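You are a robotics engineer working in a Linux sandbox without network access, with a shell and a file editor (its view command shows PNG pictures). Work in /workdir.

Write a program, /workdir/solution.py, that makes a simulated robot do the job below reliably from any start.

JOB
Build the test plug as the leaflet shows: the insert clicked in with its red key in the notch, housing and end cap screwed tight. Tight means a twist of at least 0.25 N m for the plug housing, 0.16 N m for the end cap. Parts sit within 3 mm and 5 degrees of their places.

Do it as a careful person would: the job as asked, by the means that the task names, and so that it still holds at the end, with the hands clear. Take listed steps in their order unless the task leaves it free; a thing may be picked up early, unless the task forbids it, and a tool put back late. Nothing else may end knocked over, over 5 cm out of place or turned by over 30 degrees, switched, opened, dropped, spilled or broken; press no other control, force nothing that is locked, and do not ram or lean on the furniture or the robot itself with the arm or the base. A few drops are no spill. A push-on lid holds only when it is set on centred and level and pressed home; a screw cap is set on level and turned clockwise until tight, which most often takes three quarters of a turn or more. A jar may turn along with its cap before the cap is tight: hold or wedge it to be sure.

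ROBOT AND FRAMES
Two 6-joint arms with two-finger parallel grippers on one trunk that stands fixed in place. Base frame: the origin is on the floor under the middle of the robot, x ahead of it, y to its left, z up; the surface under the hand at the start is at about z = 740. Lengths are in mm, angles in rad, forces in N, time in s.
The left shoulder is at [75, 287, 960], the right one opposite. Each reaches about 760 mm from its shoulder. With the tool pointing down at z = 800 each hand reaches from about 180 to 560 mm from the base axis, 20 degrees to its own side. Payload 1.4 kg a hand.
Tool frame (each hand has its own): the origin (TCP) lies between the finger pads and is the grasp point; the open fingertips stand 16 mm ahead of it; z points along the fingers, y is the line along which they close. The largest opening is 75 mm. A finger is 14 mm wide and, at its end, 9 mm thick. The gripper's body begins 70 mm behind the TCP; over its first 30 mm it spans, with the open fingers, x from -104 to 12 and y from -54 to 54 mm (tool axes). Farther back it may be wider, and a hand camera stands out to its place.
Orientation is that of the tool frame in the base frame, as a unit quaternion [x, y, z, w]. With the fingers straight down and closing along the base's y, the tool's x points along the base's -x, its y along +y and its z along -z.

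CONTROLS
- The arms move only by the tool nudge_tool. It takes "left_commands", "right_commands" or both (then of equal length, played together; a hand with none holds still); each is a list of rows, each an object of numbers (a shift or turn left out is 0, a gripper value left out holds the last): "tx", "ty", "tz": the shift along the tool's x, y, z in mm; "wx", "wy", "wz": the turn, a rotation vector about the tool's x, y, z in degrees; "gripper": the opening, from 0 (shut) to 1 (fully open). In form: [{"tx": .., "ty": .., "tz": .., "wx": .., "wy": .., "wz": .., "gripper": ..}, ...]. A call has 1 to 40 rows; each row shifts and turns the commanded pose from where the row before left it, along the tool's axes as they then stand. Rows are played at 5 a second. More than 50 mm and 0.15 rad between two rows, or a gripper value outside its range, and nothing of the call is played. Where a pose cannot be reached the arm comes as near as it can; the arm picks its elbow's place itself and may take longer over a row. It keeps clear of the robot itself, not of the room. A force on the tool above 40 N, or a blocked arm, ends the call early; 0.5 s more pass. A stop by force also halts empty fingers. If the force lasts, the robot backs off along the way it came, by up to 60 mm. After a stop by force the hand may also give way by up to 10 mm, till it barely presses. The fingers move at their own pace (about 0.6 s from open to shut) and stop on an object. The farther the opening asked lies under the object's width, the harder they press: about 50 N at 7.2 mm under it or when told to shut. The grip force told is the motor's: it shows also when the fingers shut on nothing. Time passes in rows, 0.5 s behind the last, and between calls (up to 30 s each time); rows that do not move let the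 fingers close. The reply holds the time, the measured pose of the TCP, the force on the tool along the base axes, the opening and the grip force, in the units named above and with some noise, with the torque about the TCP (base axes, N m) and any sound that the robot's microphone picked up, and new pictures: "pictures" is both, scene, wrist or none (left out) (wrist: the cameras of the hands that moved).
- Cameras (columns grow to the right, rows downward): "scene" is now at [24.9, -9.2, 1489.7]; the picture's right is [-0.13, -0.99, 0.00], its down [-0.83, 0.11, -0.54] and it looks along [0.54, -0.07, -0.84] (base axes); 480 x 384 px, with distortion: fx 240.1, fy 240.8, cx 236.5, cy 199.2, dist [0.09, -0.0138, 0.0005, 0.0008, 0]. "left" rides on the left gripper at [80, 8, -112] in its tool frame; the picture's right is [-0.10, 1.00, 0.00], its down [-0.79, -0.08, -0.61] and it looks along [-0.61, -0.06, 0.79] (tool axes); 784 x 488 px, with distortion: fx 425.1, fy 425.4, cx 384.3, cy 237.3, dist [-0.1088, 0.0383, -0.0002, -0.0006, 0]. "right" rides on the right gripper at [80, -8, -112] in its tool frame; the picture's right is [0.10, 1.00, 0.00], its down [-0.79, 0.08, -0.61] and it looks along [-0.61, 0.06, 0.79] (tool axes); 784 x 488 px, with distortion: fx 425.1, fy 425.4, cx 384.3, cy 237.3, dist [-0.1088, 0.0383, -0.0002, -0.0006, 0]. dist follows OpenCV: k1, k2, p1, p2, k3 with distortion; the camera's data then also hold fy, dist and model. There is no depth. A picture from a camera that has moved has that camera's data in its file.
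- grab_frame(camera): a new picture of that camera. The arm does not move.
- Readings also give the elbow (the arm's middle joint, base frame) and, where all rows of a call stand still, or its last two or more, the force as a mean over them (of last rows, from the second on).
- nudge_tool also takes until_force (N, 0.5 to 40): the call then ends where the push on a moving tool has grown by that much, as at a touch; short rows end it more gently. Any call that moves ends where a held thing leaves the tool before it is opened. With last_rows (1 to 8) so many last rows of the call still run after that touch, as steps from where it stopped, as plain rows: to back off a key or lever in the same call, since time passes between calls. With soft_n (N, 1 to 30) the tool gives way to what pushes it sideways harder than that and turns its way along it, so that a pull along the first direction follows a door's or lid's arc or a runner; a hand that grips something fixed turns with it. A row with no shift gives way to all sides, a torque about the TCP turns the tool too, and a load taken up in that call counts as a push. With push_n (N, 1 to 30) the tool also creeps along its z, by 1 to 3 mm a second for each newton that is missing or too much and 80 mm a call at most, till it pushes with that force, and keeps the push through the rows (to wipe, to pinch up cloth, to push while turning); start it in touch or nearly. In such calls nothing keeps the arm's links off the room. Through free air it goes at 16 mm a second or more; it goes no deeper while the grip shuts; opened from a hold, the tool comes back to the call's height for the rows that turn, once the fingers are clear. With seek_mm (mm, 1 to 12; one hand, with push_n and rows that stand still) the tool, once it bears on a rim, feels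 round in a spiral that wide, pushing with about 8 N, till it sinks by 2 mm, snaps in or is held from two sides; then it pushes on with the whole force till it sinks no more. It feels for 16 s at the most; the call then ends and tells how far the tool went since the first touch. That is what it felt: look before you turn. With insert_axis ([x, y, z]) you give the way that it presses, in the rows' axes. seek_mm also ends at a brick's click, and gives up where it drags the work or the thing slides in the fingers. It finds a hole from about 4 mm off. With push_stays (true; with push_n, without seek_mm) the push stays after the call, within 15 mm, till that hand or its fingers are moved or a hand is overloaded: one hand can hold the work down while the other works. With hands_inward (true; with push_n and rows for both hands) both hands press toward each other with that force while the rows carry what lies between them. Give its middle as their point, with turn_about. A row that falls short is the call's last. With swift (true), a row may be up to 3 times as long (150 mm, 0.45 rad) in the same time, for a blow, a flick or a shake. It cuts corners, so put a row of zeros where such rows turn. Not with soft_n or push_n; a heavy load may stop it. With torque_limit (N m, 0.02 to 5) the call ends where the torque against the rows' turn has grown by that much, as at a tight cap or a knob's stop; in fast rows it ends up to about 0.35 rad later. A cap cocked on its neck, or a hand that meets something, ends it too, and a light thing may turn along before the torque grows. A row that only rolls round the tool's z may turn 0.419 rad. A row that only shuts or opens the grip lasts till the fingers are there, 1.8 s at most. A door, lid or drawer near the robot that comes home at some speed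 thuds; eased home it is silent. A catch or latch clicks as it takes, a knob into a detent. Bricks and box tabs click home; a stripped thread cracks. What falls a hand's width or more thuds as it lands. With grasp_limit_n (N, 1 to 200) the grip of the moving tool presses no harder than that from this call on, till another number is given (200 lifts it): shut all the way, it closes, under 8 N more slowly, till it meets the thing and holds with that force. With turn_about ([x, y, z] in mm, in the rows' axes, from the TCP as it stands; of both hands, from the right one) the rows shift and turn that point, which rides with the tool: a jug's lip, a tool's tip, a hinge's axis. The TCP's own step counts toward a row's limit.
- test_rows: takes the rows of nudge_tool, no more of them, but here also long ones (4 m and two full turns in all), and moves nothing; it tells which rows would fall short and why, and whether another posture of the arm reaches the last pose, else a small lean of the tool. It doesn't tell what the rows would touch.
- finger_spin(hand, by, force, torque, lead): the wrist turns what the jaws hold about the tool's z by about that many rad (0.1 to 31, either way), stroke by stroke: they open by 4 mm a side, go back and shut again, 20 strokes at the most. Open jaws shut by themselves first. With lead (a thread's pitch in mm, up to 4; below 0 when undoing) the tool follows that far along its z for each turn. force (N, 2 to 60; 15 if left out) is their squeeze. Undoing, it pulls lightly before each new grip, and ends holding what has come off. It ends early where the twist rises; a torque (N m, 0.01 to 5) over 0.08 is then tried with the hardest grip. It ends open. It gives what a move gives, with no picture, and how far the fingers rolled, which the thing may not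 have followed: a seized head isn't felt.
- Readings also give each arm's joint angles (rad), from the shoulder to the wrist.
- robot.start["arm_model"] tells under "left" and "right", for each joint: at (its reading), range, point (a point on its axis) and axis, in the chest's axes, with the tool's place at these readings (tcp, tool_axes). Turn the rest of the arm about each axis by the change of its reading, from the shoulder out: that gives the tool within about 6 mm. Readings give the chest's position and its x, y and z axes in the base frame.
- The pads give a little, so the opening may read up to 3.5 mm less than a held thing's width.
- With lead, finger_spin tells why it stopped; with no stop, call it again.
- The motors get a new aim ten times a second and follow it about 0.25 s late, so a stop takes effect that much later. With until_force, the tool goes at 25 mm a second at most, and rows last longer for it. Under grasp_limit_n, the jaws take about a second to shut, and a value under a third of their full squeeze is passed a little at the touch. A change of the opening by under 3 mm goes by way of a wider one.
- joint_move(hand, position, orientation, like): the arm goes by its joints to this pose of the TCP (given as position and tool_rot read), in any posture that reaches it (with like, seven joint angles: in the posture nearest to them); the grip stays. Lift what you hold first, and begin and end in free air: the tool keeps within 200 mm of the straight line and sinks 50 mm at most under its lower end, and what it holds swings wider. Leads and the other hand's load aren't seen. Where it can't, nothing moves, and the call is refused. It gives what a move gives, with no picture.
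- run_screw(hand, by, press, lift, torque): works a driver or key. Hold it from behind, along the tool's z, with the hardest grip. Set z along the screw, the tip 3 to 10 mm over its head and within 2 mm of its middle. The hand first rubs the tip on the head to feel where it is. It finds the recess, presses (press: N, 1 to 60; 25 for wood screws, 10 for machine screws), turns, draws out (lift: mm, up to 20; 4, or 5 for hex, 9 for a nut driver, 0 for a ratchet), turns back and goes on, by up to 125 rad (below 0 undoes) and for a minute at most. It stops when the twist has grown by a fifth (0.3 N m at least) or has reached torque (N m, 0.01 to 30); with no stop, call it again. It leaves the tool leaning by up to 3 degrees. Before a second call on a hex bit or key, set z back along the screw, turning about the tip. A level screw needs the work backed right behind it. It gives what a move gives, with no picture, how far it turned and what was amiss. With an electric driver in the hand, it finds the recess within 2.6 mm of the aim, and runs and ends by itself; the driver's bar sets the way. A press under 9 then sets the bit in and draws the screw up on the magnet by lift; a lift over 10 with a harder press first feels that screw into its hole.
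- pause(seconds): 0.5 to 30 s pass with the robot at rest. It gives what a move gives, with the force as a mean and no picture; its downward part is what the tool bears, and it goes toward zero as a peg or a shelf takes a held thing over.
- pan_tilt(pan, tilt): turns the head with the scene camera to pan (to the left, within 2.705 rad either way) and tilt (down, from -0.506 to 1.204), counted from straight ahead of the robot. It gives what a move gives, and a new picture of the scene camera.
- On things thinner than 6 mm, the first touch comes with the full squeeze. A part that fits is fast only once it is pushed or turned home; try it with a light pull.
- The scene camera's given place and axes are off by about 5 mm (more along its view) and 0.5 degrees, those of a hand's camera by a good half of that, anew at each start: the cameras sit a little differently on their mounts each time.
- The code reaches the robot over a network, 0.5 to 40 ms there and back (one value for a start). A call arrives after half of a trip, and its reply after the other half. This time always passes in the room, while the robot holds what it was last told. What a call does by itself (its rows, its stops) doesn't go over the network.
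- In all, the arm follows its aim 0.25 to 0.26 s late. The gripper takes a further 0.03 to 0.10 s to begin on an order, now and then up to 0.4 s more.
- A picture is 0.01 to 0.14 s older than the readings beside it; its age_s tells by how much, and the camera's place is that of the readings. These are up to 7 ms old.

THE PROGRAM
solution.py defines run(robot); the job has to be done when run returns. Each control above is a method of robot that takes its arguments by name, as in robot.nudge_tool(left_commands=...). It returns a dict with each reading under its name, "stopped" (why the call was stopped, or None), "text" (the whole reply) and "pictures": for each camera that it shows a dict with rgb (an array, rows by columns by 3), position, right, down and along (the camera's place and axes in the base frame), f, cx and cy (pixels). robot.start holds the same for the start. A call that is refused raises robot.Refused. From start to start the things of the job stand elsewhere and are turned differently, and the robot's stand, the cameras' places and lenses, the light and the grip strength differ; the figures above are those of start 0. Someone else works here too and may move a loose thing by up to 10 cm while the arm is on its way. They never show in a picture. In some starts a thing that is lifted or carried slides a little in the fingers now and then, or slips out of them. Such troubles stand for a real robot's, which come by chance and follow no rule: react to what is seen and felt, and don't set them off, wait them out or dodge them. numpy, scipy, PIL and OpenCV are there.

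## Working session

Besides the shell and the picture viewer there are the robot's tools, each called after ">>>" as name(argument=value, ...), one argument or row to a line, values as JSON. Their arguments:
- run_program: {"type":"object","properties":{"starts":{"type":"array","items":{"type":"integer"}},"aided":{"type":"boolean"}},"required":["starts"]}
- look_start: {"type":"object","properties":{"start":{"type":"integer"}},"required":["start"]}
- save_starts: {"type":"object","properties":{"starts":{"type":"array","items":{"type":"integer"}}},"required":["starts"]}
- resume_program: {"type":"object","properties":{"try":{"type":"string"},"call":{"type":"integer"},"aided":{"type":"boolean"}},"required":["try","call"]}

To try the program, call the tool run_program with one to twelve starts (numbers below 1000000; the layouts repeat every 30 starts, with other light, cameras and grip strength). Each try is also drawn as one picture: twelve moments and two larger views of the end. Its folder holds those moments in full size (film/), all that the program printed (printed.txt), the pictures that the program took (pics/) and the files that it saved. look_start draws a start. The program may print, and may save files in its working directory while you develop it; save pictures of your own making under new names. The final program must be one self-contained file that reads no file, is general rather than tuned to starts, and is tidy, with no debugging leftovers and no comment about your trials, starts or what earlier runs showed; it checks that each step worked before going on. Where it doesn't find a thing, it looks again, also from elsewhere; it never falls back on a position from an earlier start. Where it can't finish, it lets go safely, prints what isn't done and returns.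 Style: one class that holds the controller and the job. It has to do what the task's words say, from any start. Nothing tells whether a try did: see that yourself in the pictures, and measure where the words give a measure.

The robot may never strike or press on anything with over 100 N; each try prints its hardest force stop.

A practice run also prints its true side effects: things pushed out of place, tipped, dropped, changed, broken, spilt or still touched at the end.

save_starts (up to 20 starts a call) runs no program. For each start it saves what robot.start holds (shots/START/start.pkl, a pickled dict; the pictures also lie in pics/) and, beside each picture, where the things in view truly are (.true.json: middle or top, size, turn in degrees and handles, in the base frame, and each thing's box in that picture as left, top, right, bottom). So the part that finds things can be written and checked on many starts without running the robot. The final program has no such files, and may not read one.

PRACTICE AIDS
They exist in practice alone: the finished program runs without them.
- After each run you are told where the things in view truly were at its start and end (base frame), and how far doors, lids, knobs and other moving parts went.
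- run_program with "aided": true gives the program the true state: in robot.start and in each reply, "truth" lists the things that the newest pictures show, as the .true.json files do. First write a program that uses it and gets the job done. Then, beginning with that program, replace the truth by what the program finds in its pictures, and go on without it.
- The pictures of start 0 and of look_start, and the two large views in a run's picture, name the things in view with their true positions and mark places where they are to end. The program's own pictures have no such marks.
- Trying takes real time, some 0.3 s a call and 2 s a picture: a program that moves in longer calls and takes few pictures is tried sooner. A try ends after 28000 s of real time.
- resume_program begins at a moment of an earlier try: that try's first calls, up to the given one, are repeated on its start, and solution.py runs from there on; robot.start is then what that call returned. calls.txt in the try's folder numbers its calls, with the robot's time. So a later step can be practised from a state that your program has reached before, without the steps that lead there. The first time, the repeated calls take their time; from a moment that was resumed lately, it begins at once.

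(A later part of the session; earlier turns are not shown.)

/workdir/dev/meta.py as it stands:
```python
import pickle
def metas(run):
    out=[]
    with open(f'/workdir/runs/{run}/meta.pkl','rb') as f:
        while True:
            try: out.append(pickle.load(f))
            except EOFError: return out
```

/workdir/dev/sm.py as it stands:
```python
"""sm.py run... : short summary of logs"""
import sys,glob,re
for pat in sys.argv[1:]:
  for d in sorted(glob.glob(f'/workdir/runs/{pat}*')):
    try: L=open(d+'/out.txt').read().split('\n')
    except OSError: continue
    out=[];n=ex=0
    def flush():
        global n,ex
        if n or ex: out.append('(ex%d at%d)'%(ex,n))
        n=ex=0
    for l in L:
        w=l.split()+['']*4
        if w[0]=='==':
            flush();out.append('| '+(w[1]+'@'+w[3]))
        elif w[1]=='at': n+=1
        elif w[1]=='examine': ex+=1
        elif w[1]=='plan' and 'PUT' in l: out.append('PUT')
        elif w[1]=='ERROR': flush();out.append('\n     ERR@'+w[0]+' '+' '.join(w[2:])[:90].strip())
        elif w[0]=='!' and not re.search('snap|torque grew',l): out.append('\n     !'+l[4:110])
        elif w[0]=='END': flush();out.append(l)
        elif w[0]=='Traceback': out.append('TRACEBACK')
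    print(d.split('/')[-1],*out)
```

```bash
cd /workdir; python3 dev/sm.py 061 | cut -c1-330
```

```text
061_start236 | ring@3 (ex3 at6) | insert@45 (ex1 at6) | sleeve@73 PUT (ex2 at8) | housing@122 (ex1 at5) | screw@152 (ex0 at1) | cap@195 (ex1 at6) | screw@226 (ex0 at1) END t 758 real 932
061_start237 | ring@3 (ex3 at5) | insert@37 (ex1 at11) | sleeve@86 (ex1 at10) | housing@121 (ex1 at6) | screw@147 (ex0 at1) | cap@191 (ex1 at8) | screw@222 (ex0 at1) END t 697 real 850
061_start238 | ring@3 PUT (ex3 at51) 
     ERR@143 the ring would not go on | ring@144 (ex0 at38) 
     ERR@228 the ring would not go on | ring@234 (ex2 at0) 
     ERR@242 the ring is no longer where it was seen | ring@244 (ex2 at5) | insert@275 
     ! 307 ['heard: pop'] (ex1 at6) 
     ERR@309 the fingers missed the insert | insert@311 (ex0 at6) | sleeve@343 (ex1 at4) | housing@366 (ex1 at11) | screw@405 (ex0 at1) | cap@455 PUT (ex2 at7) | screw@502 (ex0 at1) END t 1489 real 1590
061_start239 | ring@3 (ex3 at1) 
     ERR@33 the fingers reach too far down the ring | ring@40 (ex1 at5) | insert@68 (ex1 at7) | sleeve@98 (ex1 at8) | housing@129 PUT (ex2 at5) | screw@170 (ex0 at1) | cap@212 (ex1 at5) | screw@237 (ex0 at1) END t 748 real 876
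061_start240 | ring@3 PUT PUT 
     ! 34 ['stopped in row 12 (right hand): the held thing left the tool; the commanded pose is now the measured (ex3 at0) 
     ERR@34 the ring slipped out of the fingers | ring@36 (ex1 at6) | insert@63 (ex3 at6) | sleeve@94 (ex1 at8) | housing@125 (ex1 at5) | screw@152 (ex0 at1) | cap@199 (ex1 at5) | screw@226 (ex0 at1) END t 787 real 958
061_start241 | ring@3 (ex3 at5) | insert@43 (ex1 at5) | sleeve@69 (ex1 at5) | housing@94 (ex1 at5) | screw@122 (ex0 at1) | cap@177 (ex1 at4) | screw@199 (ex0 at1) END t 679 real 818
061_start242 | ring@3 (ex3 at6) | insert@40 PUT (ex2 at0) 
     ERR@70 the insert is no longer where it was seen | insert@72 (ex1 at8) | sleeve@103 (ex1 at7) | housing@132 (ex1 at5) | screw@156 (ex0 at1) | cap@199 (ex1 at6) | screw@225 (ex0 at1) END t 735 real 903
061_start243 | ring@3 (ex3 at7) | insert@47 (ex1 at7) | sleeve@78 (ex1 at10) | housing@113 (ex1 at10) | screw@149 (ex0 at1) | cap@192 (ex1 at5) | screw@218 (ex0 at1) END t 727 real 895
061_start244 | ring@3 (ex3 at5) | insert@44 (ex1 at7) | sleeve@77 (ex1 at5) | housing@105 (ex1 at6) | screw@131 (ex0 at1) | cap@174 (ex1 at6) | screw@202 (ex0 at1) END t 686 real 819
061_start245 | ring@3 (ex3 at4) 
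     ERR@40 the ring slipped out of the fingers | ring@42 (ex0 at5) | insert@68 (ex1 at6) | sleeve@96 (ex1 at1) 
     ERR@111 the fingers reach too far down the sleeve | sleeve@119 (ex1 at8) | housing@150 (ex1 at5) | screw@174 (ex0 at1) | cap@217 (ex1 at0) 
     ERR@223 the cap is no longer where it was seen | cap@225 (ex1 at5) | screw@251 (ex0 at1) END t 815 real 985
061_start246 | ring@3 (ex3 at6) | insert@45 PUT (ex2 at6) | sleeve@90 (ex1 at8) | housing@120 (ex1 at5) | screw@145 (ex0 at1) | cap@190 (ex1 at8) | screw@223 (ex0 at1) END t 778 real 932
061_start247 | ring@3 (ex3 at6) | insert@46 (ex1 at10) | sleeve@82 PUT (ex2 at7) | housing@131 (ex1 at8) | screw@162 (ex0 at1) | cap@207 (ex1 at5) | screw@232 (ex0 at1) END t 746 real 920
```

```bash
cd /workdir; sed -n '1,/== insert/p' runs/061_start238/out.txt | sed -n '6,46p;64,80p' | cut -c1-130; sed -n '/^228 ERR/,/== sleeve/p' runs/061_start238/out.txt | cut -c1-150 | grep -v "  at" ; python3 - <<'E'
import sys; sys.path.insert(0,'/workdir/dev')
from meta import *
for m in metas('061_start238'):
    if 30<m['n']<75 and 'ring' in m['truth']: t=m['truth']['ring'];print(m['n'],t['centre'],t['tilt'],round(m['w'],1),end=' | ')
E
```

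```text
16 examine l r 0.76/1.00 [621.3 -85.1 756.4] [0.2 0.2] 
16 plan ring 26.3 right az 330 tilt 43 ('PUT', array([ 298.9, -123.7,  754.1]))
23 plan ring 23.3 right az 0 tilt 29 
25 pick ring r r 0.78/1.00 [611.1 -98.5 755. ] [0.1 0.4]  f0.81/0.96 f0.82/0.90 f0.84/1.00
27 pick ring r r 0.72/1.00 [610.5 -98.6 755.1] [0.1 0.3] 
29 pick ring r r 0.68/1.00 [609.5 -97.1 753.9] [0.5 0.3] 
35    at [-0.3  0.9 90.9] [-0.2 -0.5]   h0.89/0.90 f0.79/0.62 G [ 6.7 -0.1 16.5]
37    at [ 0.9 -1.5 85. ] [-0.2  1.1]   h0.85/0.90 f0.76/0.58 G [ 6.6 -0.1 16.6]
39    at [-0.6  2.2 78.7] [-0.4 -0.1]   h0.84/0.90 f0.85/0.52 G [ 6.5 -0.1 16.7]
41    at [-0.1 -0.3 79.4] [-0.2  0.6]   h0.81/0.90 f0.82/0.51 G [ 6.5 -0.1 16.7]
43    at [-0.7 -0.6 72.2] [-1.2 -1.2]   h0.68/0.90 f0.83/0.52 G [ 6.3 -0.1 17. ]
45    at [-1.1 -0.3 71.5] [-1.9 -2.8]   h0.68/0.91 f0.83/0.52 G [ 6.4 -0.1 16.8]
48    at [ 0.1 -0.4 78.6] [-2.6 -3.7]   h0.79/0.91 f0.82/0.55 G [ 6.6 -0.1 16.6]
50    at [ 1.6  1.3 78.3] [-0.3 -0.5]   h0.79/0.91 f0.65/0.50 G [ 6.6 -0.1 16.4]
52    at [ 0.7  1.1 77.6] [-0.2 -0.2]   h0.80/0.91 f0.65/0.49 G [ 6.7 -0.1 16.4]
54    at [ 0.5  0.9 77.1] [-0.1 -0.3]   h0.79/0.91 f0.66/0.49 G [ 6.7 -0.1 16.4]
56    at [ 0.6  0.6 77.8] [-0.5 -0.4]   h0.77/0.90 f0.64/0.49 G [ 6.7 -0.1 16.4]
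58    at [ 0.6 -0.6 74.3] [-0.5 -0.9]   h0.66/0.91 f0.65/0.47 G [ 6.6 -0.1 16.5]
60    at [ 0.5 -0.4 74.4] [-0.7 -1.5]   h0.67/0.91 f0.66/0.47 G [ 6.8 -0.2 16.2]
63    at [ 0.6 -3.  78.1] [ 0.2 -1.6]   h0.80/0.89 f0.66/0.50 G [ 6.9 -0.1 16. ]
65    at [-1.4  2.1 77.7] [-1.5 -0.5]   h0.76/0.89 f0.64/0.49 G [ 6.9 -0.1 15.9]
67    at [ 0.2 -1.4 78.2] [0.1 0.5]   h0.78/0.89 f0.63/0.44 G [ 7.  -0.1 15.8]
69    at [-0.7  1.3 77.8] [-0.5 -0.3]   h0.75/0.89 f0.62/0.45 G [ 7.  -0.1 15.8]
71    at [-1.1 -0.4 78.2] [-0. -0.]   h0.78/0.89 f0.59/0.45 G [ 7.  -0.1 15.8]
73    at [-1.4 -1.8 74.5] [-1.6 -2. ]   h0.70/0.89 f0.68/0.41 G [ 6.8 -0.  16.1]
76    at [ 1.   2.7 77.3] [-1.9 -2.5]   h0.74/0.89 f0.68/0.44 G [ 6.9 -0.1 15.8]
78    at [ 2.2 -0.5 78.6] [0.7 0.2]   h0.75/0.89 f0.63/0.45 G [ 7.1 -0.1 15.6]
80    at [ 0.1  2.8 78.6] [-0.2 -0.2]   h0.73/0.89 f0.65/0.41 G [ 7.1 -0.1 15.6]
82    at [ 0.4  2.5 76.9] [-0.4  0.1]   h0.72/0.89 f0.65/0.40 G [ 7.1 -0.1 15.5]
84    at [ 0.4  1.8 74.7] [-0.4 -0.5]   h0.65/0.89 f0.67/0.42 G [ 7.1 -0.1 15.6]
87    at [ 2.4 -4.7 77.1] [ 0.7 -1.5]   h0.75/0.89 f0.63/0.45 G [ 7.2 -0.2 15.4]
89    at [ 0.2  2.3 78.7] [-0.   0.4]   h0.73/0.89 f0.65/0.43 G [ 7.2 -0.2 15.3]
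91    at [ 0.4  1.3 78.5] [-0.3 -0.1]   h0.73/0.89 f0.64/0.44 G [ 7.3 -0.2 15.3]
93    at [ 1.3  2.3 78. ] [-0.9 -0.2]   h0.72/0.89 f0.65/0.41 G [ 7.3 -0.2 15.2]
95    at [ 1.5  1.2 78.4] [-0.1 -0.1]   h0.71/0.89 f0.63/0.43 G [ 7.3 -0.2 15.2]
97    at [ 0.5 -0.5 77.9] [0.5 0.1]   h0.72/0.89 f0.64/0.43 G [ 7.2 -0.2 15.3]
99    at [ 0.7  0.9 78. ] [-0.3 -0.3]   h0.69/0.89 f0.63/0.41 G [ 7.2 -0.2 15.3]
101    at [-0.1  2.4 73.9] [-0.6 -1.2]   h0.57/0.90 f0.66/0.42 G [ 7.2 -0.1 15.2]
104    at [ 0.6 -1.3 77.3] [ 0.2 -0.3]   h0.72/0.90 f0.64/0.43 G [ 7.3 -0.1 15.1]
106    at [-0.9  3.  77.5] [-0.7  0.1]   h0.68/0.90 f0.60/0.40 G [ 7.4 -0.1 15. ]
108    at [ 1.2 -2.4 78.7] [ 1.  -0.4]   h0.73/0.90 f0.62/0.46 G [ 7.4 -0.1 15. ]
== ring call 144 t 395 setbacks 1
146    at [ 4.6 -0.4 99. ] [-0.2  2. ]   h0.70/0.90 f0.73/0.40 G [ 7.5 -0.1 14.6]
148    at [-1.3 -0.9 79. ] [-0.4  0.2]   h0.68/0.90 f0.73/0.56 G [ 7.8 -0.2 14.2]
150    at [-0.9  1.6 76.9] [-0.3 -0.7]   h0.65/0.90 f0.77/0.54 G [ 7.9 -0.2 13.9]
152    at [ 1.4 -0.4 78.4] [0.  0.2]   h0.65/0.90 f0.70/0.52 G [ 8.1 -0.2 13.7]
154    at [-0.1  2.2 76.6] [-0.3 -0.3]   h0.65/0.90 f0.67/0.51 G [ 8.2 -0.3 13.5]
156    at [-0.5 -1.2 79.1] [0.4 0.2]   h0.66/0.90 f0.74/0.56 G [ 8.4 -0.3 13.2]
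158    at [ 0.7  0.8 78.4] [-0.3 -0.1]   h0.64/0.90 f0.72/0.56 G [ 8.5 -0.2 13. ]
160    at [-0.  -0.2 78.1] [0.2 0.1]   h0.65/0.89 f0.73/0.55 G [ 8.6 -0.3 12.8]
162    at [-0.4 -4.7 74. ] [-0.1  0.2]   h0.60/0.90 f0.67/0.43 G [ 8.3 -0.2 13. ]
165    at [ 0.2  0.7 77.4] [-0.4 -0.6]   h0.61/0.90 f0.67/0.54 G [ 8.4 -0.4 13.1]
167    at [-0.1 -3.8 73.6] [-0.5  0.2]   h0.59/0.90 f0.66/0.43 G [ 8.4 -0.2 13. ]
170    at [-0.6 -0.2 77.6] [ 0.1 -0.4]   h0.62/0.90 f0.70/0.55 G [ 8.6 -0.3 12.8]
172    at [-1.3 -5.3 73.1] [-0.4  0.9]   h0.60/0.89 f0.68/0.41 G [ 8.6 -0.2 12.7]
175    at [ 1.7  3.7 76.2] [ 0.2 -0.2]   h0.60/0.90 f0.67/0.43 G [ 8.7 -0.3 12.6]
177    at [ 1.4  0.3 77.8] [ 0.3 -0.2]   h0.62/0.90 f0.62/0.51 G [ 8.8 -0.3 12.4]
179    at [-0.1  3.7 77.6] [-0.2  0.1]   h0.63/0.88 f0.69/0.54 G [ 9.  -0.1 12.2]
228 ERROR the ring would not go on
== ring call 234 t 626 setbacks 2
238 examine r r 0.92/1.00 [ 371.5 -112.1  739.3] [0.3 0.7]  h0.55/0.88
240 examine r r 0.91/1.00 [ 371.5 -112.6  739.1] [ 0.3 -0.7] 
240 plan ring 4.9 right az 315 tilt -5 
242 pick ring r r 0.07/1.00 [ 367.6 -104.   739.5] [ 0.1 -0.2] 
242 ERROR the ring is no longer where it was seen
== ring call 244 t 658 setbacks 3
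248 examine r r 0.92/1.00 [ 273.4 -116.8  739.4] [0.3 0.8] 
250 examine r r 0.92/1.00 [ 273.6 -117.3  739.7] [ 0.8 -0.4] 
250 plan ring 4.0 left az 45 tilt 0 
253 pick ring l r 0.90/1.00 [ 275.1 -118.4  741.2] [0.1 0.5] 
255 pick ring l r 0.86/1.00 [ 276.7 -117.6  741.2] [0.5 0.7] 
257 pick ring l r 0.83/1.00 [ 276.3 -118.2  741.5] [0.4 0.8] 
275 inspect l r 0.69/1.00 [460.7  21.9 802.3] [0.6 0.8]  f0.87/0.59
== insert call 275 t 733 setbacks 0
279 examine r i 0.76/1.00 [474.8 -85.9 738.8] [-0.1 -0. ] 
279 plan insert 2.2 right az 225 tilt 19 
281 pick insert r i 0.69/1.00 [475.6 -87.8 739.7] [-0.2  0.3] 
283 pick insert r i 0.69/1.00 [475.4 -88.4 739.5] [-0.2  0.5] 
285 pick insert r i 0.68/1.00 [476.2 -89.8 739.4] [-0.3  0.5] 
   ! 306 ['heard: snap']
   ! 307 ['heard: pop']
309 ERROR the fingers missed the insert
== insert call 311 t 816 setbacks 1
318 survey insert m 0.75 s 0.75/1.00 rel [ 0.3  0.3 51.1] mid [460.4  21.6 818.4] tilt 0 TRUE ([458.0, 36.0, 818.0], 0)  f0.87/0.79 f0.87/0.69 f0.86/0
318 plan insert 5.3 left az 210 tilt 14 
320 pick insert l i 0.66/1.00 [461.5  21.2 793.5] [-0.1 -0.1] 
322 pick insert l i 0.71/1.00 [462.   21.3 793.2] [-0.2 -0.1] 
324 pick insert l i 0.67/1.00 [462.7  22.3 793.7] [-0.1  0. ] 
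   ! 339 ['heard: snap']
343 inspect l i 0.68/1.00 [460.9  21.3 792.3] [ 0.  -0.2]  f0.88/0.52
== sleeve call 343 t 913 setbacks 0
35 [459.0, 34.0, 835.0] 0 40.0 | 37 [460.0, 37.0, 830.0] 1 40.0 | 39 [459.0, 35.0, 823.0] 0 40.0 | 41 [460.0, 37.0, 824.0] 1 40.0 | 43 [461.0, 37.0, 817.0] 2 40.0 | 45 [461.0, 36.0, 816.0] 4 40.0 | 48 [460.0, 37.0, 823.0] 5 40.0 | 50 [459.0, 38.0, 822.0] 1 40.0 | 52 [459.0, 38.0, 821.0] 1 40.0 | 54 [460.0, 38.0, 821.0] 1 40.0 | 56 [460.0, 39.0, 821.0] 1 40.0 | 58 [460.0, 39.0, 818.0] 1 40.0 | 60 [461.0, 40.0, 818.0] 2 40.0 | 63 [462.0, 39.0, 823.0] 2 40.0 | 65 [460.0, 36.0, 821.0] 0 40.0 | 67 [461.0, 39.0, 822.0] 1 40.0 | 69 [461.0, 38.0, 821.0] 1 40.0 | 71 [462.0, 38.0, 821.0] 2 40.0 | 73 [463.0, 39.0, 818.0] 1 40.0 | 
```

```bash
cd /workdir; ls runs | tail -30; wc -l dev/*.py | tail -40
```

```text
059_start306
059_start307
059_start308
059_start309
059_start310
059_start311
060_start222
060_start223
060_start224
060_start225
060_start226
060_start228
060_start229
060_start230
060_start231
060_start233
060_start234
060_start235
061_start236
061_start237
061_start238
061_start239
061_start240
061_start241
061_start242
061_start243
061_start244
061_start245
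061_start246
061_start247
     6 dev/t151.py
    12 dev/t170.py
    14 dev/t2.py
    11 dev/t303.py
     9 dev/t303b.py
    16 dev/tbody.py
    20 dev/tcap.py
    21 dev/tcap2.py
    17 dev/tcap3.py
    14 dev/tfall.py
     9 dev/tfar.py
    37 dev/tfix.py
    19 dev/tlie.py
    29 dev/tlie2.py
    10 dev/tlie3.py
    22 dev/tlie4.py
    14 dev/tmem.py
    19 dev/tnear.py
    14 dev/tphan.py
    13 dev/tphan2.py
    29 dev/tplan.py
    14 dev/tprobe.py
    18 dev/treach.py
    19 dev/trec.py
    13 dev/tring.py
    19 dev/tscene.py
    12 dev/tscene2.py
    12 dev/tscene3.py
     7 dev/tsv.py
   465 dev/vis.py
   376 dev/vis_old.py
   400 dev/vis_v1.py
   440 dev/vis_v2.py
    20 dev/x_cap.py
    29 dev/x_drop.py
    25 dev/x_pop.py
    23 dev/x_ring.py
     7 dev/x_st.py
    13 dev/z1.py
 17452 total
```

```bash
cd /workdir; wc -l dev/ctl.py; sed -n 1,420p dev/ctl.py
```

```text
1030 dev/ctl.py
import itertools
from room import *

HANDS = ("left", "right")
MOUNTS = {"left": frame((79.92, 7.87, -112.06), (-0.496, -0.5474, 1.6015)),
          "right": frame((80.08, -7.96, -111.48), (-0.5335, -0.4835, 1.4155))}
FOLDED = np.array([-1.0, -0.25, 1.75, 1.25, 1.57, 0.0])
SLOP = np.array([0.016, 0.025, 0.038, 0.028, 0.022, 0.022])
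BODY = [block(frame(), 168, 430, 790, 910)] + [block(frame((60, y, 0)), 0, 0, 0, 1000, 90) for y in (-300, 300)]
WIDE = 75.0
PITCH = 1.5
BEYOND = 3.0
HOVER = 27.0
NEAR, FAR = 42.0, 110.0


# For each part, in the leaflet's order. It is held at grip above its foot, with the fingertips no lower than tips.
# The other heights are those of its foot in the fixture's frame: it is lined up at the gate to within play, has gone on
# when it is below past, and is let go at rest. A fit shows it if it beats score.
PARTS = {
    "ring": SimpleNamespace(grip=5.2, tips=-10.5, gate=78.0, play=0.9, past=71.4, rest=65.5, score=0.42, torque=0),
    "insert": SimpleNamespace(grip=34.5, tips=23.7, gate=78.0, play=0.7, past=66.0, rest=57.5, score=0.45, torque=0),
    "sleeve": SimpleNamespace(grip=13.0, tips=0.0, gate=102.0, play=0.45, past=90.7, rest=87.7, score=0.63, torque=0),
    "housing": SimpleNamespace(grip=24.0, tips=0.0, gate=114.0, play=0.9, past=71.4, rest=69.4, score=0.63, torque=0.5),
    "cap": SimpleNamespace(grip=12.0, tips=0.0, gate=130.0, play=0.8, past=122.0, rest=118.0, score=0.5, torque=0.4),
}


def grasps(name):
    """Tool poses in a part's frame, by azimuth and tilt, that hold it across its axis.

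    The flat grasps that reach farthest are set higher, to keep the hand's camera off the bench.
    """
    rise = {"ring": 3 * (np.cos(TILTS) - 1), "insert": 5 * np.minimum(np.abs(TILTS), 0.45)}.get(
        name, np.interp(np.degrees(np.abs(TILTS)), (50, 57, 63, 70), (0, 4.5, 4.5, 0)))
    return raised(pointing(AZIMUTHS[:, None], TILTS), PARTS[name].grip + rise) @ frame((0, 0, -10))


def width_of(name):
    return 2 * SIZES[name][0]


def fingertips(name):
    return hand_balls(width_of(name))[:8, :3]


def upright(pose):
    """The pose turned by the shortest way till its z points up."""
    lean = np.cross(pose[:3, 2], UP)
    return frame(pose[:3, 3], unit(lean) * np.arccos(np.clip(pose[2, 2], -1, 1))) @ frame(rotvec=turn_of(pose))


def sits(pose, height):
    """Whether a pose in the fixture's frame is on its axis, upright, and at this height."""
    return pose is not None and np.linalg.norm(pose[:3, 3] - height * UP) < 2.4 and pose[2, 2] > np.cos(0.07)


def is_plain(pose, span):
    """Whether a part was found standing, and near where it was expected, so that one picture will do."""
    return span == NEAR and pose[2, 2] > 0.92


def alike(name, pose, other):
    """Whether two poses of a part agree in place and direction."""
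    along = pose[:3, 2] @ other[:3, 2]
    return (np.linalg.norm(middle_of(name, pose) - middle_of(name, other)) < 15
            and (abs(along) if name in ("ring", "sleeve") else along) > 0.85)


def eased(length, last):
    """Marks from 0 to length, at most 1 apart, that gather speed and slow down again to steps of last."""
    for count in itertools.count(1):
        index = np.minimum(np.arange(count), 30)
        steps = np.minimum(last * np.minimum(2.0 ** index, 1.3 ** index[::-1]), 1)
        if steps.sum() >= length:
            return np.r_[0, np.cumsum(steps)] * length / steps.sum()


def rows_along(arm, path, pace, finish):
    """Rows that lead through a list of true joint angles, by at most pace (mm) each and by finish at the end."""
    fine = np.vstack([np.linspace(a, b, 8, endpoint=False) for a, b in zip(path, path[1:])] + [path[-1]])
    poses = chain(arm, fine)[0]
    gaps = gap_between(poses[:-1], poses[1:])
    length = np.r_[0, np.cumsum(np.maximum(np.linalg.norm(gaps[:, :3], axis=1) / pace,
                                           np.linalg.norm(gaps[:, 3:], axis=1) / min(0.135, pace / 100)) + 1e-9)]
    marks = eased(length[-1], finish / pace)
    poses = chain(arm, np.stack([np.interp(marks, length, angles) for angles in (fine - arm.errors).T], axis=1))[0]
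    steps = inverse(poses[:-1]) @ poses[1:]
    return [dict(zip(("tx", "ty", "tz", "wx", "wy", "wz"), row.tolist()))
            for row in np.hstack([steps[:, :3, 3], np.degrees(turn_of(steps))])]


def partway(start, end, part):
    """The poses at a part (or parts) of the straight way from one pose to another."""
    step = np.asarray(part)[..., None] * gap_between(start, end)
    return frame(start[:3, 3] + step[..., :3], step[..., 3:]) @ frame(rotvec=turn_of(start))


def cheapest(cost):
    return np.unravel_index(np.argmin(cost), cost.shape)


class PlugBuilder:
    """Builds the test plug. Steps that go wrong raise RuntimeError, and are then tried again from a new look."""

    def __init__(self, robot):
        self.robot, self.reading = robot, robot.start
        chest = frame_of_axes(self.reading["chest position"], self.reading["chest axes"])
        self.arms = {hand: make_arm(self.reading["arm_model"][hand], chest) for hand in HANDS}
        for hand, arm in self.arms.items():
            arm.mount = find_mount(make_view(self.reading["pictures"][hand]), MOUNTS[hand], self.opening(hand))
            arm.sightings, arm.slack, arm.acquainted = [], np.eye(4), False
        self.bench = None
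        self.built, self.loose, self.known, self.shunned = {}, {}, {}, {}
        self.todo, self.hand, self.held, self.astray, self.clicked = list(PARTS), HANDS[0], None, None, False
        self.random, self.setbacks = np.random.default_rng(0), 0

    # Moving

    def opening(self, hand):
        return self.reading[hand + "_gripper_width"]

    def joints(self, hand):
        """The arm's true joint angles, from the finer reading of the tool's pose."""
        arm, scale = self.arms[hand], np.array([1, 1, 1, 100, 100, 100])
        read = frame(self.reading[hand + "_position"], Rotation.from_quat(self.reading[hand + "_tool_rot"]).as_rotvec())
        joints = np.array(self.reading[hand + "_joint angles"])[arm.used]
        tools, _, motion = chain(arm, joints[None])
        motion = motion[0] * scale
        return joints + arm.errors + np.linalg.solve(motion @ motion.T + 400 * np.eye(6),
                                                     motion @ (gap_between(tools[0], read) * scale))

    def tool(self, hand):
        arm = self.arms[hand]
        return chain(arm, self.joints(hand)[None])[0][0] @ arm.slack

    def listen(self, reply):
        """Keeps track of the insert's catch, which snaps as it takes and pops as it lets go. Returns the reply."""
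        text = reply.get("text") or ""
        if "snap" in text or "pop" in text:
            self.clicked = text.rfind("snap") > text.rfind("pop")
        return reply

    def send(self, hand, rows, **options):
        for first in range(0, len(rows), 40):
            self.reading = self.listen(self.robot.nudge_tool(**{hand + "_commands": rows[first:first + 40]}, **options))
            if self.held and self.opening(hand) < width_of(self.held.name) - 7:
                name, self.held = self.held.name, None
                if np.linalg.norm((self.tool(hand) - self.bench.fixture)[:2, 3]) < 110:
                    self.astray = name
                raise RuntimeError(f"the {name} slipped out of the fingers")
            if "out of reach" in self.reading["text"]:
                raise RuntimeError(f"the {hand} arm fell short")
            if self.reading["stopped"]:
                if "torque_limit" in options and "torque" in self.reading["stopped"]:
                    return
                raise RuntimeError(f"the {hand} arm was stopped: {self.reading['stopped']}")

    def follow(self, hand, path, pace=40.0, finish=4.0, opening=None, rest=0, **options):
        """Moves through a list of true joint angles."""
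        rows = rows_along(self.arms[hand], np.vstack([self.joints(hand), path]), pace, finish)
        if opening is not None:
            rows[0]["gripper"] = min(opening / WIDE, 1.0)
        self.send(hand, rows + [{}] * rest, **options)

    def line(self, hand, goal, start=None):
        """Joint angles along the straight way to a pose, as far as the arm can follow it, and whether it can."""
        arm, seed = self.arms[hand], self.joints(hand) if start is None else start
        here = chain(arm, seed[None])[0][0]
        gap = gap_between(here, goal)
        count = 2 + int(max(np.linalg.norm(gap[:3]) / 15, np.linalg.norm(gap[3:]) / 0.1))
        path, reached = solve(arm, partway(here, goal, np.linspace(0, 1, count)[1:]), seed, 0.01)
        return path, reached.all()

    def glide(self, hand, goal, pace=8.0):
        path, reached = self.line(hand, goal @ inverse(self.arms[hand].slack))
        if not reached:
            raise RuntimeError(f"the {hand} arm does not reach")
        self.follow(hand, path, pace, 0.8)

    def swoop(self, hand, goal, senses=None, slop=SLOP):
        """Comes to a pose slowly from above.

        The joints stick, so each comes in the sense in which it will turn next, as the tool goes on down, and in the
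        same sense every time. Returns these senses.
        """
        arm, here = self.arms[hand], self.joints(hand)
        (above, there), reached = solve(arm, raised(goal @ inverse(arm.slack), [15, 0]), here, 0.01)
        if not reached.all():
            raise RuntimeError(f"the {hand} arm does not reach")
        senses = np.where(there > above, 1, -1) if senses is None else senses
        back = there - senses * np.maximum(senses * (there - above), slop)
        self.send(hand, rows_along(arm, [here, back], 7, 3) + rows_along(arm, [back, above, there], 3, 0.5) + [{}])
        return senses

    def settle(self, hand, goal, tolerance=1.5, tries=4):
        """Makes up for what the soft joints have left of the way to a pose."""
        for _ in range(tries):
            gap, nearer = gap_between(self.tool(hand), goal), partway(self.tool(hand), goal, 0.9)
            if np.linalg.norm(gap * (0.7, 0.7, 1, 30, 30, 30)) < tolerance:
                return
            if gap[2] > 0.7 * tolerance:
                self.swoop(hand, nearer, slop=0)
            else:
                self.glide(hand, nearer, 3)

    def lift(self, hand, height, pace=12.0):
        goal = raised(self.tool(hand) @ inverse(self.arms[hand].slack), height)
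        self.follow(hand, self.line(hand, goal)[0], pace, pace / 3)

    def grip(self, hand, opening):
        self.send(hand, [{"gripper": min(opening / WIDE, 1.0)}, {}])

    def shut(self, hand, name):
        """Shuts the fingers on a part; on the ring slowly, since it rolls over easily."""
        openings = np.arange(self.opening(hand) - 3, width_of(name) - 8, -2.0) if name == "ring" else []
        self.send(hand, [{"gripper": float(opening / WIDE)} for opening in [*openings, 0]] + [{}])
        if abs(self.opening(hand) + 1.5 - width_of(name)) > 3.5:
            raise RuntimeError(f"the fingers missed the {name}")

    def drums(self):
        """The plug's shape, with room on top for a part that may have caught there."""
        drums = plug_drums(self.built)
        return drums + [(21, drums[-1][1] + 55)] * bool(self.astray and self.astray not in self.known)

    def obstacles(self, without=None):
        """What stands on the bench. The fixture counts as high as it is built, unless the hand is to work on it."""
        bench = self.bench
        things = BODY + [block(bench.leaflet @ frame(rotvec=(0, -SHEET_LEAN, 0)) @ frame((-55, 0, 0)), 59, 216, -60, 303),
                         block(bench.leaflet @ frame((-130, 0, 0)), 65, 216, 0, 100),
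                         block(bench.fixture, 31, 37, 0, BLOCK + 1), block(bench.fixture, 41, 30, 0, 27)]
        things += [block(bench.board @ frame((0, side * 740, 0)), 500, 300, 0, 120) for side in (-1, 1)]
        if without != "plug":
            things += [block(bench.fixture, 0, 0, 0, top, radius + 1) for radius, top in self.drums()]
        for name, pose in self.loose.items():
            if name != without:
                sure = pose is self.known.get(name)
                radius, height = SIZES["housing" if name == "sleeve" and not sure else name]
                doubt = 1 if sure else 6
                things.append(block(pose, 0, 0, -doubt, height + doubt, radius + doubt))
        return things

    def ground(self):
        """The bench, the fixture's plate and its bolts, the peg board and the rails across its middle."""
        board = self.bench.board
        rails = frame((self.known["ring"] - board)[:3, 3] * (1, 1, 0)) @ board if self.on_rails("ring") else board
        return [block(frame(), 2000, 2000, 0, TABLE), block(board, BOARD[0], BOARD[1], -50, BOARD[2]),
                block(rails, 31, 15, 0, RAILS + 3), block(self.bench.fixture, 52, 67, -50, PLATE + 2)
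                ] + [block(self.bench.fixture @ frame(bolt), 0, 0, 0, 16, 9) for bolt in grid_of((-38, 38), (-53, 53), [0])]

    def room(self, hand, joints, balls, obstacles):
        """For rows of joint angles: how far the hand (or other balls) and the forearm stay from the obstacles."""
        poses, places, _ = chain(self.arms[hand], joints)
        forearm = places[:, 3:4] + np.array([0, 0.25, 0.5, 0.75])[:, None] * (places[:, 2:3] - places[:, 3:4])
        points = np.float32(np.concatenate([apply(poses, balls[:, :3]), forearm], axis=1))
        return (clearance(points, obstacles) - np.r_[balls[:, 3], [52] * 4]).min(axis=1)

    def travel(self, hand, goal, opening=None):
        """Goes to joint angles by the lowest way that keeps clear of everything. A part is carried low and slowly."""
        arm, start = self.arms[hand], self.joints(hand)
        balls = hand_balls(max(self.opening(hand), opening or 0))
        floor, dip = [block(frame(), 2000, 2000, 0, TABLE + 45)], 0
        if self.held:
            balls = np.vstack([balls, np.pad(hull_of(self.held.name, self.held.pose)[::3], ((0, 0), (0, 1)))])
            floor, dip = self.ground(), 6
        rises, ways = 14.0 * np.arange(-dip, 16), []
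        up, down = (solve(arm, raised(chain(arm, joints[None])[0][0], rises), joints, 0.01)[0] for joints in (start, goal))
        up[dip], down[dip] = start, goal
        stages = np.linspace(0, 1, 5 + int(np.linalg.norm((goal - start) * (30, 30, 25, 15, 15, 10))))
        for fold in (0, 0.3, 0.6, 1):
            grid = np.linspace(up, down, len(stages))
            folding = fold * np.minimum(1, 1.3 * np.sin(np.pi * stages))[:, None, None]
            grid[..., 1:] += (FOLDED[1:] - grid[..., 1:]) * folding
            gaps, heights = (self.room(hand, grid.reshape(-1, 6), balls, some).reshape(len(stages), -1)
                             for some in (self.obstacles(), floor))
            cost = 1 + np.maximum(heights, 0) / (30 if self.held else 300)
            cost += (np.maximum(30 - np.minimum(gaps, heights + 5), 0) / 4) ** 2
            way = cheapest_way(cost, dip)
            ways.append((gaps.ravel()[way].min() - min(gaps[0, dip] - 15, gaps[-1, dip] - 15, 0), grid.reshape(-1, 6)[way]))
            if ways[-1][0] > 12:
                break
        gap, way = max(ways, key=lambda way: way[0])
        if gap < 3:
            raise RuntimeError(f"there is no clear way for the {hand} arm")
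        arm.slack = np.eye(4)
        self.follow(hand, way, 20 if self.held else 40, opening=opening, rest=1)

    def travel_to(self, hand, pose, opening=None):
        joints, reached = solve(self.arms[hand], pose[None], margin=0.02)
        if not reached[0]:
            raise RuntimeError(f"the {hand} arm does not reach")
        self.travel(hand, joints[0], opening)

    def park(self, hand):
        """Folds the arm away to its side, out of the head camera's view."""
        joints = self.joints(hand)
        if np.abs(joints - FOLDED).max() < 0.2:
            return
        if self.bench is None:
            self.follow(hand, [np.r_[joints[0], FOLDED[1:]], FOLDED])
        else:
            self.travel(hand, FOLDED)

    def engage(self, hand):
        """Clears the other arm away and gets this one ready for work."""
        self.park(HANDS[hand == HANDS[0]])
        self.hand = hand
        if not self.arms[hand].acquainted:
            self.acquaint(hand)

    def strain(self, poses, opening, obstacles, lift=30):
        """A cost for each hand and tool pose: infinite where the arm cannot work there, higher where room is short."""
        flat, balls = poses.reshape(-1, 4, 4), hand_balls(opening)
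        cost = np.full((len(HANDS), len(flat)), np.inf)
        for row, (hand, arm) in zip(cost, self.arms.items()):
            outward = flat[:, :3, 3] - arm.points[0]
            index = np.flatnonzero((np.linalg.norm(outward, axis=1) < 780) & (flat[:, 2, 2] < -0.45))
            joints, reached = solve(arm, flat[index], margin=0.1)
            index, joints = index[reached], joints[reached]
            if len(index):
                out = unit(outward[index] * (1, 1, 0))
                spare = [solve(arm, frame(further * out + lift * UP) @ flat[index], joints, 0.04)[1]
                         for further in (3, 10, 18)]
                gap, height, body = (self.room(hand, joints, balls, some) for some in (obstacles, self.ground(), BODY))
                gap = np.minimum(gap, body - 10)
                tight = np.minimum(joints - arm.low - arm.errors, arm.high + arm.errors - joints).min(axis=1)
                cramp = 6 * share(gap, 14, 0) ** 2 + 4 * share(height, 4, -3) + share(tight, 0.3, 0.1)
                row[index] = np.where(spare[0] & (gap > 0) & (height > -3), 4 * ~spare[1] + 2 * ~spare[2] + cramp, np.inf)
        cost += self.random.uniform(0, min(self.setbacks, 3), cost.shape)
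        return cost.reshape((len(HANDS),) + poses.shape[:-2])

    # Looking

    def look(self, hand):
        arm = self.arms[hand]
        view = make_view(self.listen(self.robot.grab_frame(camera=hand))["pictures"][hand])
        view.pose = self.tool(hand) @ arm.mount
        hide_gripper(view, arm.mount, self.opening(hand))
        return view

    def look_from_head(self):
        for hand in (self.hand,) + HANDS:
            self.park(hand)
        view = make_view(self.listen(self.robot.grab_frame(camera="scene"))["pictures"]["scene"])
        view.pose[:3, 3] += self.bench.shift if self.bench else 0
        return view

    def find_bench(self):
        """Finds the peg board, the fixture, the leaflet and the bench's edge, turning the head if need be."""
        for pan in (None, 0.0, -0.5, 0.5, -0.25, 0.25):
            if pan is not None:
                self.robot.pan_tilt(pan=pan, tilt=1.0)
            view = self.look_from_head()
            board, board_rating = find_board(view)
            fixture, fixture_rating = find_fixture(view, board @ frame((190, 0, FOOT)), (130, 260, np.pi), (8, 8, 0.13))
            leaflet, leaflet_rating = find_leaflet(view, board)
            if board_rating > 0.7 and fixture_rating > 0.72 and leaflet_rating > 0.2:
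                self.bench = SimpleNamespace(board=board, fixture=fixture, leaflet=leaflet, shift=np.zeros(3),
                                             brink=find_brink(view, board, fixture)[0], first=fixture)
                return
        raise RuntimeError("the fixture and its peg board were not found")

    def note_spots(self, view):
        """Takes the places of the loose parts from a picture; a known pose is kept where it agrees."""
        hide_scenery(view, self.bench.fixture, self.bench.leaflet, max(top for _, top in self.drums()))
        names = [name for name in PARTS if name not in self.built]
        for name, (pose, rating) in find_spots(view, self.bench, names, self.shunned, self.known).items():
            if name in self.known and np.linalg.norm((middle_of(name, self.known[name]) - pose[:3, 3])[:2]) < 30:
                self.loose[name] = self.known[name]
            elif rating > 0.06:
                self.loose[name] = pose

    def blindness(self, poses, target, without=None):
        """A cost for each tool pose, higher where something stands between the hand's camera and a point."""
        eyes = (poses @ MOUNTS["left"])[..., None, :3, 3]
        points = np.float32(target + np.linspace(0.3, 0.9, 9)[:, None] * (eyes - target))
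        return 4 * share(clearance(points, self.obstacles(without)).min(axis=-1), 15, 0)

    def viewpoints(self, target, distance, used):
        """Tool poses from which a hand's camera sees a point, and a cost for each hand and pose, higher near used ones."""
        tilts = np.radians([0, 12, 25, 38])[:, None]
        sight = apply(MOUNTS["left"], distance * unit([0, -0.12, 1])) * (1, 0, 1)
        poses = frame(target) @ pointing(AZIMUTHS, tilts) @ frame(-sight)
        cost = self.strain(poses, WIDE, [(pose, half + 8, radius) for pose, half, radius in self.obstacles()], 0)
        for pose in used:
            cost += 5 * share(np.linalg.norm(turn_of(poses @ inverse(pose)), axis=-1), 1.3, 0)
        return poses, cost + 3 * tilts + self.blindness(poses, target)

    def view_place(self, target, distance, used=()):
        """A picture of a point, from the hand that gets to it best."""
        poses, cost = self.viewpoints(target, distance, used)
        cost[HANDS.index(self.hand)] -= 1
        if np.isinf(cost.min()):
            return None
        best = cheapest(cost)
        self.engage(HANDS[best[0]])
        self.travel_to(self.hand, poses[best[1:]], WIDE)
        return self.look(self.hand)

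    def built_but(self, name):
        return {other: z for other, z in self.built.items() if other != name}

    def refit(self, view, name, pose, span, shift, rise, lean):
        """Fits a part near a pose that is known to within a shift and a rise (mm), and a lean (rad)."""
        outline = outline_at_fixture(name, inverse(self.bench.fixture) @ pose, self.built_but(name))
        sigma = (shift, shift, rise, lean, lean, lean)
        result = snap(view, outline, pose, span, sigma, SIZES[name][1] / 2, 1 + int(span > 4))
        if name == "insert":
            result.pose = find_spin(view, result.pose)[0]
        return result

    def sight_fixture(self, hand, view, wide=False, without=None):
        """Fits the fixture in a hand's picture, and so learns where the hand truly is."""
        arm, guess = self.arms[hand], self.bench.fixture

        def outline(eye):
            return fixture_outline(eye, self.built_but(without))

        if wide:
            guess = find_fixture(view, guess, (55, 55, 0.2), (4, 4, 0.05))[0]
```

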